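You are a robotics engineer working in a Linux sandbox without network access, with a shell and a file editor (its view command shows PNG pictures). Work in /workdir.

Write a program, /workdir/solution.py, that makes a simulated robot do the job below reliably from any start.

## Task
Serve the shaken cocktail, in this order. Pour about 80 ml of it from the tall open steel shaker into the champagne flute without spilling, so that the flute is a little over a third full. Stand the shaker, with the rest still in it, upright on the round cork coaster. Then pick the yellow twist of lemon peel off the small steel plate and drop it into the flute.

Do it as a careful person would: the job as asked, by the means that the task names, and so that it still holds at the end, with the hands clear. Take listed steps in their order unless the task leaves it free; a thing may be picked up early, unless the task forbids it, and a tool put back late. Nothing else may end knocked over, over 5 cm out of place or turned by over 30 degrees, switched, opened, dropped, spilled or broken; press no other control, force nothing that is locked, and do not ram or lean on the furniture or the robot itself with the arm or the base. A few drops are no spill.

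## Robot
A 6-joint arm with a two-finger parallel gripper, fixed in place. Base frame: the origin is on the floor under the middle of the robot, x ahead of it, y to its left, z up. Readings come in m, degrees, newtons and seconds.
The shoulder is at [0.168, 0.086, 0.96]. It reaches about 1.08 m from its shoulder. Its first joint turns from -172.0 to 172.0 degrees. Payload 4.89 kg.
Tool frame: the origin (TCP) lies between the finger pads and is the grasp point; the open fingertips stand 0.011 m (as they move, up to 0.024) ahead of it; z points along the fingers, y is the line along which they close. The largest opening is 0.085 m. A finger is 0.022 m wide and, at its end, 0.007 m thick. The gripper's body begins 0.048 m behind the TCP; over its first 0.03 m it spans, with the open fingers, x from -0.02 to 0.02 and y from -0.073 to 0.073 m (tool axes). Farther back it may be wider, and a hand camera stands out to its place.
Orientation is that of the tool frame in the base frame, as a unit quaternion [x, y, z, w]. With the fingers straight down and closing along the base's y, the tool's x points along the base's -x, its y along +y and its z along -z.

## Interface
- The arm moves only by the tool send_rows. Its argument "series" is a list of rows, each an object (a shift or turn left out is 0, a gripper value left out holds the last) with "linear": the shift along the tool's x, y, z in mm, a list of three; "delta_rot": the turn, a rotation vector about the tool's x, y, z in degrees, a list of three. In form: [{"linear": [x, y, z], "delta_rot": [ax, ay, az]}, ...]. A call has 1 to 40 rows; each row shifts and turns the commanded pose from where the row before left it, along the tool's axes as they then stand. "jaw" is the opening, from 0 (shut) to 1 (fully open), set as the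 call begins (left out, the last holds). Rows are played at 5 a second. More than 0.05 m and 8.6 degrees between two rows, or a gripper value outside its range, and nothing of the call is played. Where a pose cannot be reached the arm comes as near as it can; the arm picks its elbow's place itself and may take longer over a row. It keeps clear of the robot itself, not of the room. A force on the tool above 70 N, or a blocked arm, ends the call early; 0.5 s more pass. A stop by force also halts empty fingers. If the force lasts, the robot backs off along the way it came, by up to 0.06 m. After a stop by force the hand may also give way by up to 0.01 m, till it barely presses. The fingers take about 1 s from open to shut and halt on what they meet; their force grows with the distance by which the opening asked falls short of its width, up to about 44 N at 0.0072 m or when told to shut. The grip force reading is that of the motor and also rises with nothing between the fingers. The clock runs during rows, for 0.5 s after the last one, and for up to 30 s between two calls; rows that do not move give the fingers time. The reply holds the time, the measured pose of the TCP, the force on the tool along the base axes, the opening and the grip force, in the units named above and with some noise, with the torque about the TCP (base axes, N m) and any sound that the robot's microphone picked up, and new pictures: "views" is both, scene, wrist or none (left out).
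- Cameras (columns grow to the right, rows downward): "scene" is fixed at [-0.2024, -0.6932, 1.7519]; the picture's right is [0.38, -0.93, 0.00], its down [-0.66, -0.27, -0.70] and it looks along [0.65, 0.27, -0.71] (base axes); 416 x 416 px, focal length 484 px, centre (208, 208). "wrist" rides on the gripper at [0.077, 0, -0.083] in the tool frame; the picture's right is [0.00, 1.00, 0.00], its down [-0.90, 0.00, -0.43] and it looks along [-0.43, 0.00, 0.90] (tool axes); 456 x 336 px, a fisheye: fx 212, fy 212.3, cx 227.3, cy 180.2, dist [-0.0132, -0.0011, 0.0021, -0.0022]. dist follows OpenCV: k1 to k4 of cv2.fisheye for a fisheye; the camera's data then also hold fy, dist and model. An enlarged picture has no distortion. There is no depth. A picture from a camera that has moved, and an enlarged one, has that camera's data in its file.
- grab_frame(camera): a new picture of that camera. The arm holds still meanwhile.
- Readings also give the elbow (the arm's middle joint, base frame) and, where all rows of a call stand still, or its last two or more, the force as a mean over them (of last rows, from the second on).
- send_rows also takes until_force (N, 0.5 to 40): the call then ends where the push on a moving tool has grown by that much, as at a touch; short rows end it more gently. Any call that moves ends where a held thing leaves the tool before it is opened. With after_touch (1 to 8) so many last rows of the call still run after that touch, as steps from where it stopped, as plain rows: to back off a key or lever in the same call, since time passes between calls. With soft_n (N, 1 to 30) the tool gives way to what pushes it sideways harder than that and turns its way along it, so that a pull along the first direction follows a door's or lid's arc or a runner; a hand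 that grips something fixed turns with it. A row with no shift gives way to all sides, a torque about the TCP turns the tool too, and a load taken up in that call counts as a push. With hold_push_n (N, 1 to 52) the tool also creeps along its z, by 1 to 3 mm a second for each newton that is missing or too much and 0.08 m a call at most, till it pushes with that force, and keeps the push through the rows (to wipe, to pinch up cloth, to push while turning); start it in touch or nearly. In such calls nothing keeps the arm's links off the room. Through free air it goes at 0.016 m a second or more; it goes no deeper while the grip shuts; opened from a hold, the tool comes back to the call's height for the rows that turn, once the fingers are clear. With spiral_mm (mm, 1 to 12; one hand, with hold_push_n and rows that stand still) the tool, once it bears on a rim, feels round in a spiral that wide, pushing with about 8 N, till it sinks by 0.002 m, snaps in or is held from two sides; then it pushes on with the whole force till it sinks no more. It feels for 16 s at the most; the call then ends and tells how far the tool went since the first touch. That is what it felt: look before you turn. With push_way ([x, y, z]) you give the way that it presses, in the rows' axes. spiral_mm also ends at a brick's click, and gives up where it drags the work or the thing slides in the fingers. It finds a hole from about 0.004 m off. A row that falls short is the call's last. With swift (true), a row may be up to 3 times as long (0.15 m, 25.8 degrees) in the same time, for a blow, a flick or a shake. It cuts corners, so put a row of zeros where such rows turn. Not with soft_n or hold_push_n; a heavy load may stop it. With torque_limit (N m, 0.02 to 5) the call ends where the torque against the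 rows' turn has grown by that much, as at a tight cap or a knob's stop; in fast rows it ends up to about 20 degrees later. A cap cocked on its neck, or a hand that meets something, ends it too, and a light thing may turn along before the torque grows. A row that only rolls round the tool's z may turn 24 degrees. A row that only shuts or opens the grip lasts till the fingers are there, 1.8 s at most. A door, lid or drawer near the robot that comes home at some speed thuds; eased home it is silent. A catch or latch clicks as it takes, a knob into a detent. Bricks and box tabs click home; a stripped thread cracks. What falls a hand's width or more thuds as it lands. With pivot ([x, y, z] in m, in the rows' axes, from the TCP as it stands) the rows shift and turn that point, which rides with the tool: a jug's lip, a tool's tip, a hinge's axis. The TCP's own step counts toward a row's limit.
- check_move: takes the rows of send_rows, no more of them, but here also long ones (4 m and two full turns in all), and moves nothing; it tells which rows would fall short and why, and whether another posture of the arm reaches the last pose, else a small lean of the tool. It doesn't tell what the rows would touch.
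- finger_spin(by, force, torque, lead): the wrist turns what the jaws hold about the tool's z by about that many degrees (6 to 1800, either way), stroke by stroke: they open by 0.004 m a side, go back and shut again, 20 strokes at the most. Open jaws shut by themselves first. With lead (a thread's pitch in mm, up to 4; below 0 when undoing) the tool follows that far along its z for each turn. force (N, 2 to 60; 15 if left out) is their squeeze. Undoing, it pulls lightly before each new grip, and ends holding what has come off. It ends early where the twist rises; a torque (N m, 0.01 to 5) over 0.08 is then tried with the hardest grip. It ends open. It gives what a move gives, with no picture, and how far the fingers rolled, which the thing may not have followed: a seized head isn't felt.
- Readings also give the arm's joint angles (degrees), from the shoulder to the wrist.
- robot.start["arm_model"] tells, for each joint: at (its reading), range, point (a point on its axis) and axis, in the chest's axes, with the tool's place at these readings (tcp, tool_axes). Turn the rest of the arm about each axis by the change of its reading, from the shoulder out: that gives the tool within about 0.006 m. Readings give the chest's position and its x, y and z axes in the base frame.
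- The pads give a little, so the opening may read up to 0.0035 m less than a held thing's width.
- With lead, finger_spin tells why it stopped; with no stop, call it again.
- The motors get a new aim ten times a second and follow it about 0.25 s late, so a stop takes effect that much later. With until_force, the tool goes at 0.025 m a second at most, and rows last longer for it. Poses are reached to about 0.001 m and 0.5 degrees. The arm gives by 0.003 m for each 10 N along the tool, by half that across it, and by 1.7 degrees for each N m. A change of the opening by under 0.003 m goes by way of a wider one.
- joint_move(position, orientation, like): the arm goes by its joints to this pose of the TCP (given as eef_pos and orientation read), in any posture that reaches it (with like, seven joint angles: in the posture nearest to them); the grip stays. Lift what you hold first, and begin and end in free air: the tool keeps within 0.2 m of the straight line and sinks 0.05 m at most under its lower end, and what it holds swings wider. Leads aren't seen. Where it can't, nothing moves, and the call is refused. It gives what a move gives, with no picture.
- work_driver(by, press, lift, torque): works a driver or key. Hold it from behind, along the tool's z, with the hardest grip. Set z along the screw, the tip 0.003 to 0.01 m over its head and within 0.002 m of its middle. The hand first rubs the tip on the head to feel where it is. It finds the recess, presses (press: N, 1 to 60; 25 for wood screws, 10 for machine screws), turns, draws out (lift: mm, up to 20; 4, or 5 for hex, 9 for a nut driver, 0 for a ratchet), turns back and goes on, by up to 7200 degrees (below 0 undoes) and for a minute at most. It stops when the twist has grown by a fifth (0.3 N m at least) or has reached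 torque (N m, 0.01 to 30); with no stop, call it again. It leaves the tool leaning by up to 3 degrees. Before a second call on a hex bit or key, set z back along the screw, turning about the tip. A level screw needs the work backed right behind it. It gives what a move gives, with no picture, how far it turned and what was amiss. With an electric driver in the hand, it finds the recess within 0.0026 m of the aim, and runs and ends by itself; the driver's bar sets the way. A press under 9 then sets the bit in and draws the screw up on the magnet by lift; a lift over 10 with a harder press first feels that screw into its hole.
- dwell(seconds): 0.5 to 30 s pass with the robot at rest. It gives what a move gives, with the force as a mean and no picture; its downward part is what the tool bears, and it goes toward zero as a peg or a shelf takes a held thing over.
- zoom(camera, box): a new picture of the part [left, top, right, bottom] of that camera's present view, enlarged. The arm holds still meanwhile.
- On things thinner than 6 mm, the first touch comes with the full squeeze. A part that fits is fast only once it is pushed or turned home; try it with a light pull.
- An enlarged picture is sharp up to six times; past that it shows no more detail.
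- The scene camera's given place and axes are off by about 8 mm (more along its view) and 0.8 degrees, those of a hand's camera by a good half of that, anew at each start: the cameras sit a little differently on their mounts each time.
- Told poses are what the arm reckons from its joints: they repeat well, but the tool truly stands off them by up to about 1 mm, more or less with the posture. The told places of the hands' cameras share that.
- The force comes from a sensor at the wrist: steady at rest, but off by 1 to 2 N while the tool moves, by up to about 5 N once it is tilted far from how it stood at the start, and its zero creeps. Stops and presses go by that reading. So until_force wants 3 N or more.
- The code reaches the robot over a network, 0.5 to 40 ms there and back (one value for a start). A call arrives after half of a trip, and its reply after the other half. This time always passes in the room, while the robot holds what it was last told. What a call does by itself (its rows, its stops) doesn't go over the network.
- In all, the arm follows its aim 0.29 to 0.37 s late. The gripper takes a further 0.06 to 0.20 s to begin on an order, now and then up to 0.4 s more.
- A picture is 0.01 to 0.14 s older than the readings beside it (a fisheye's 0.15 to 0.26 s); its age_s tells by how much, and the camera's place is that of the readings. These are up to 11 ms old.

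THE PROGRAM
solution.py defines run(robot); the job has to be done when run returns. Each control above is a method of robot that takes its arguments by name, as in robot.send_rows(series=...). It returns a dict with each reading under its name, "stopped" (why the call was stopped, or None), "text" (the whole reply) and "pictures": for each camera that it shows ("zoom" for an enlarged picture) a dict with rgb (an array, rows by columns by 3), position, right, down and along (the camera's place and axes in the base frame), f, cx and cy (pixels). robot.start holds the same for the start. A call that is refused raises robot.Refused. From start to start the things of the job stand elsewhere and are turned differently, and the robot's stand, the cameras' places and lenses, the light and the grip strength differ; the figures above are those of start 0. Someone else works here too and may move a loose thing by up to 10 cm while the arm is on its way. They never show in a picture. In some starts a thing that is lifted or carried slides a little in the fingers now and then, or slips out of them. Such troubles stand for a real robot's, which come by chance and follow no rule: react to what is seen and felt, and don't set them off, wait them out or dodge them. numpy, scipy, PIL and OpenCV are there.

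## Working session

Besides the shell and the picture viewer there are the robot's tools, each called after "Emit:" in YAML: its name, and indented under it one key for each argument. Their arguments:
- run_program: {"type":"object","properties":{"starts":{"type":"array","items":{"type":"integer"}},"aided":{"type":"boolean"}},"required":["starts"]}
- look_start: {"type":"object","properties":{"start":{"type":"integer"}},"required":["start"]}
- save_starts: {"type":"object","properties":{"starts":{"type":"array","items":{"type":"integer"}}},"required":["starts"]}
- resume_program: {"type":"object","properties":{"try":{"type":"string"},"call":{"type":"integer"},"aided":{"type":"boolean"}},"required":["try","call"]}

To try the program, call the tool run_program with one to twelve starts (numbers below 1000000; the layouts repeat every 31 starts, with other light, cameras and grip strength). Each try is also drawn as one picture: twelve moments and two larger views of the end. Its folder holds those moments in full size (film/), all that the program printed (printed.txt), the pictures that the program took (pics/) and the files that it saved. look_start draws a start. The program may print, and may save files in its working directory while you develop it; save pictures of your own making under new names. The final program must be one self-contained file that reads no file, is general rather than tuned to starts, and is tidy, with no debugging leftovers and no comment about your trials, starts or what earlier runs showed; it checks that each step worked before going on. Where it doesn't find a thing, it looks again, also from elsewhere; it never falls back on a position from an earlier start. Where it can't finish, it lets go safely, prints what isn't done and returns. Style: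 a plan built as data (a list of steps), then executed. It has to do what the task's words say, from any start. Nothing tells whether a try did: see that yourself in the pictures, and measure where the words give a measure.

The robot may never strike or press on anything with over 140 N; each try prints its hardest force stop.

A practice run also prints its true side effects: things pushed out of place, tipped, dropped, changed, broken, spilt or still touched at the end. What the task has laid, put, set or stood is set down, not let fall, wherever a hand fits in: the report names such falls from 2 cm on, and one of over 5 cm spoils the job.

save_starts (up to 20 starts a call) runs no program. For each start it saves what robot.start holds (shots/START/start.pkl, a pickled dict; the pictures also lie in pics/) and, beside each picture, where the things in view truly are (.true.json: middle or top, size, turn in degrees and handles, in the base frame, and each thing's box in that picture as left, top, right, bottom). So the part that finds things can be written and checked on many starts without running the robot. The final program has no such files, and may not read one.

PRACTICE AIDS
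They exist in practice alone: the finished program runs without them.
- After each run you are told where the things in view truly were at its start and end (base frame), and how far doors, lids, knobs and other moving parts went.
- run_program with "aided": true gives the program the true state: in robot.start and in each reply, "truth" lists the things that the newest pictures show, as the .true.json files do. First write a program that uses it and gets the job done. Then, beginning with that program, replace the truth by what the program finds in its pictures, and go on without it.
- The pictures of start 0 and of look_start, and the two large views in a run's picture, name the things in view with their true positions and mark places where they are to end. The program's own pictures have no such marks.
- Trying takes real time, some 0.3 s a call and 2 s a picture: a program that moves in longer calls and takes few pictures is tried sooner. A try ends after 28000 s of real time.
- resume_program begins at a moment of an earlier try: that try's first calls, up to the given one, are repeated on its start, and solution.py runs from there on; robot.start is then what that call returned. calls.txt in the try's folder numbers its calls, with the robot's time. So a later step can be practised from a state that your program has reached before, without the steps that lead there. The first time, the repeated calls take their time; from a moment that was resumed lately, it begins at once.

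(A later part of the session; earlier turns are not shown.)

View /workdir/v/ends.png

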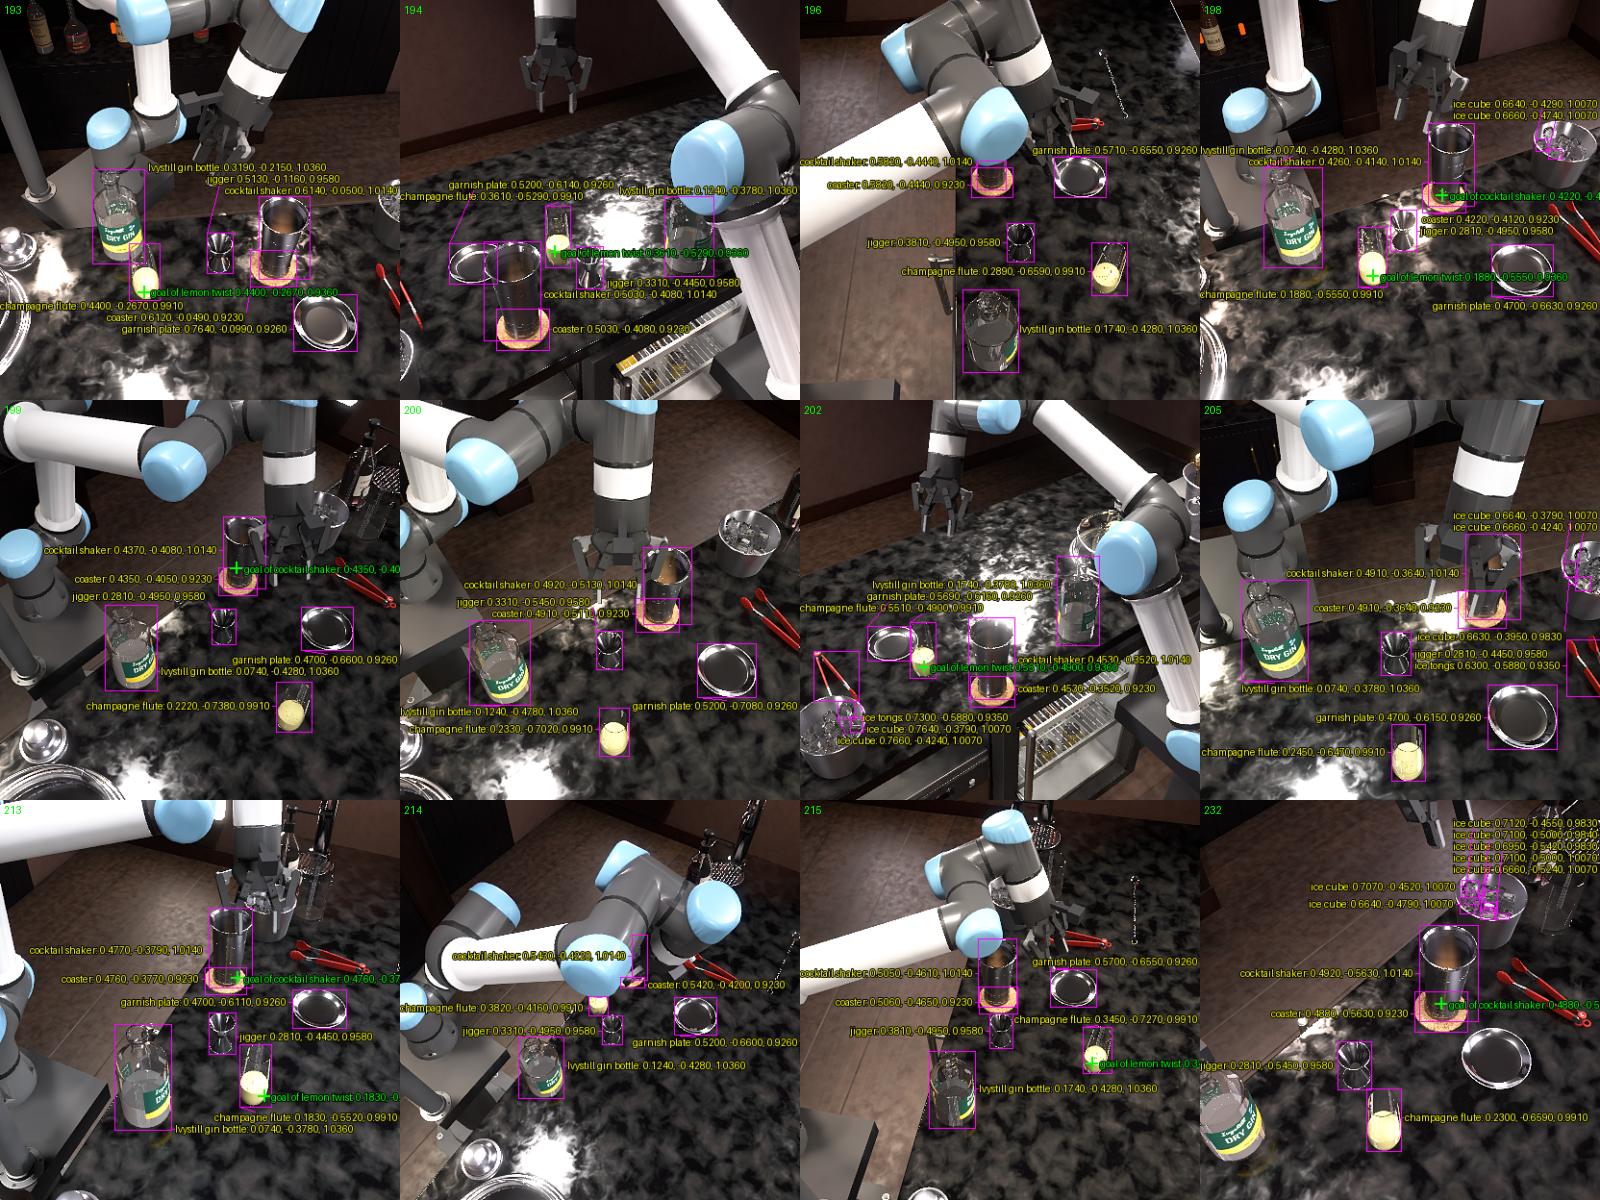

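View /workdir/v/s.png

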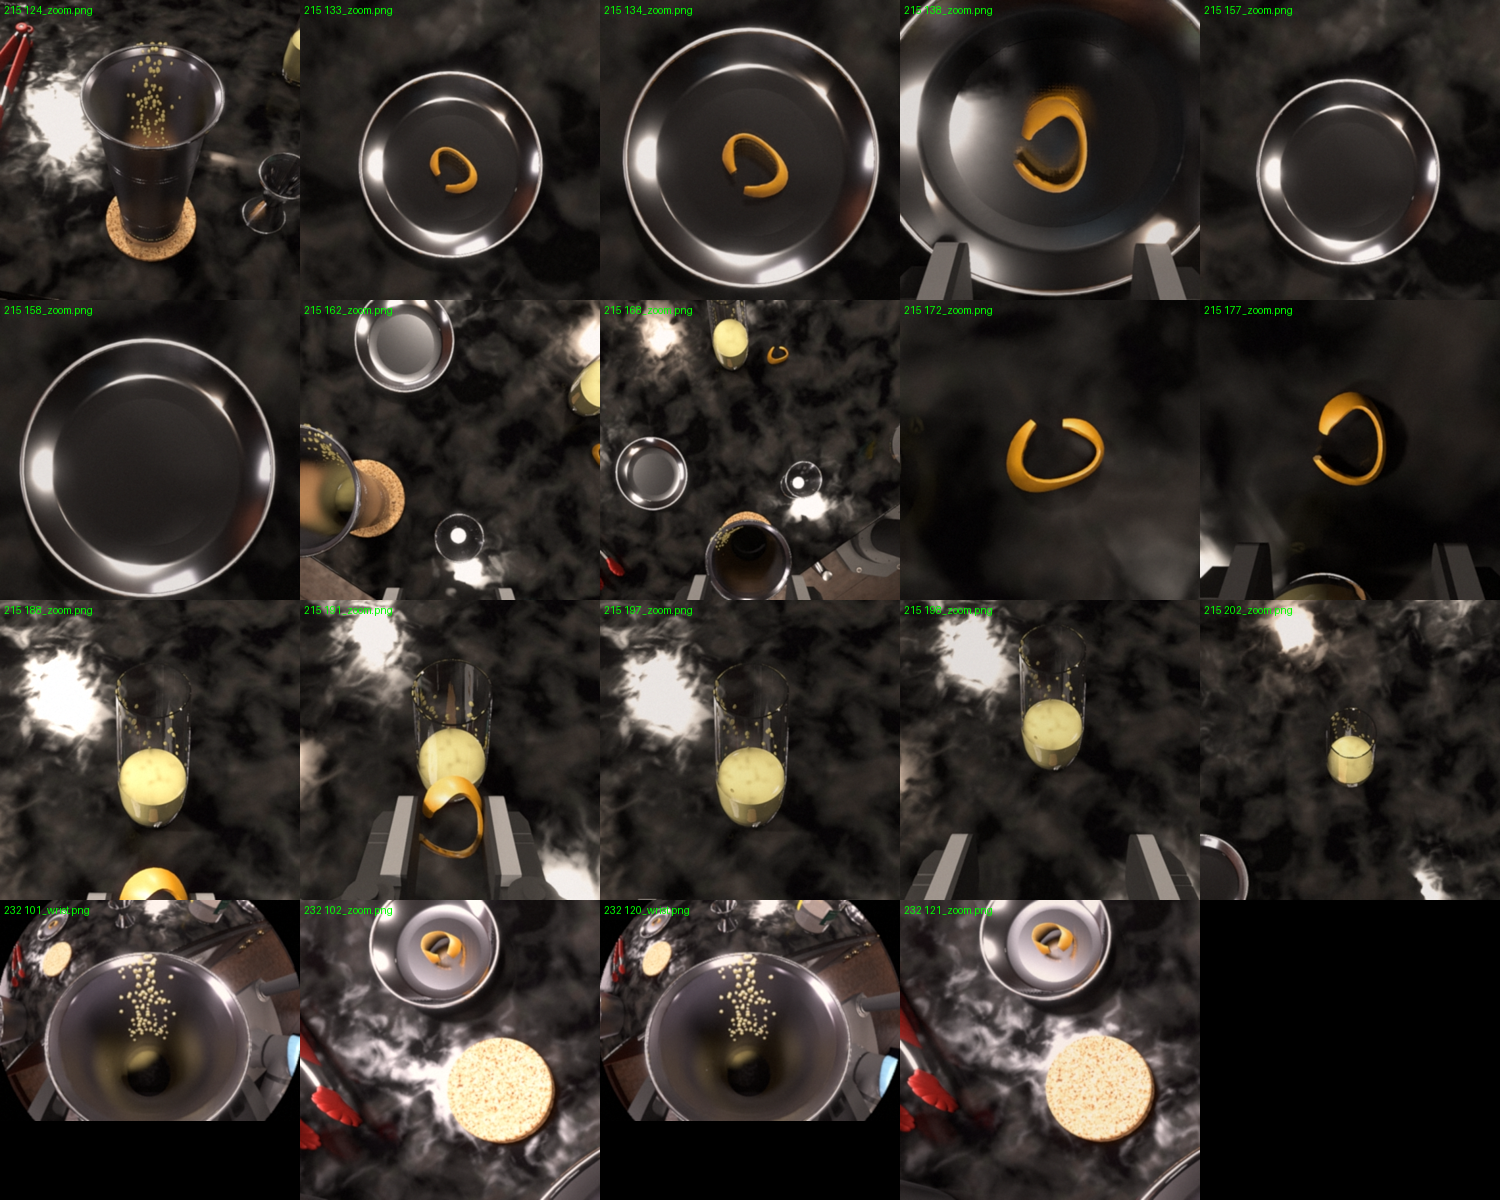

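```bash
cd /workdir; cmp solution.py runs/038_start232/solution.py && echo "solution.py is the file of the last 12 tries"; grep -c "development recorder\|pickle\|truth" solution.py
```

```text
solution.py is the file of the last 12 tries
0
```

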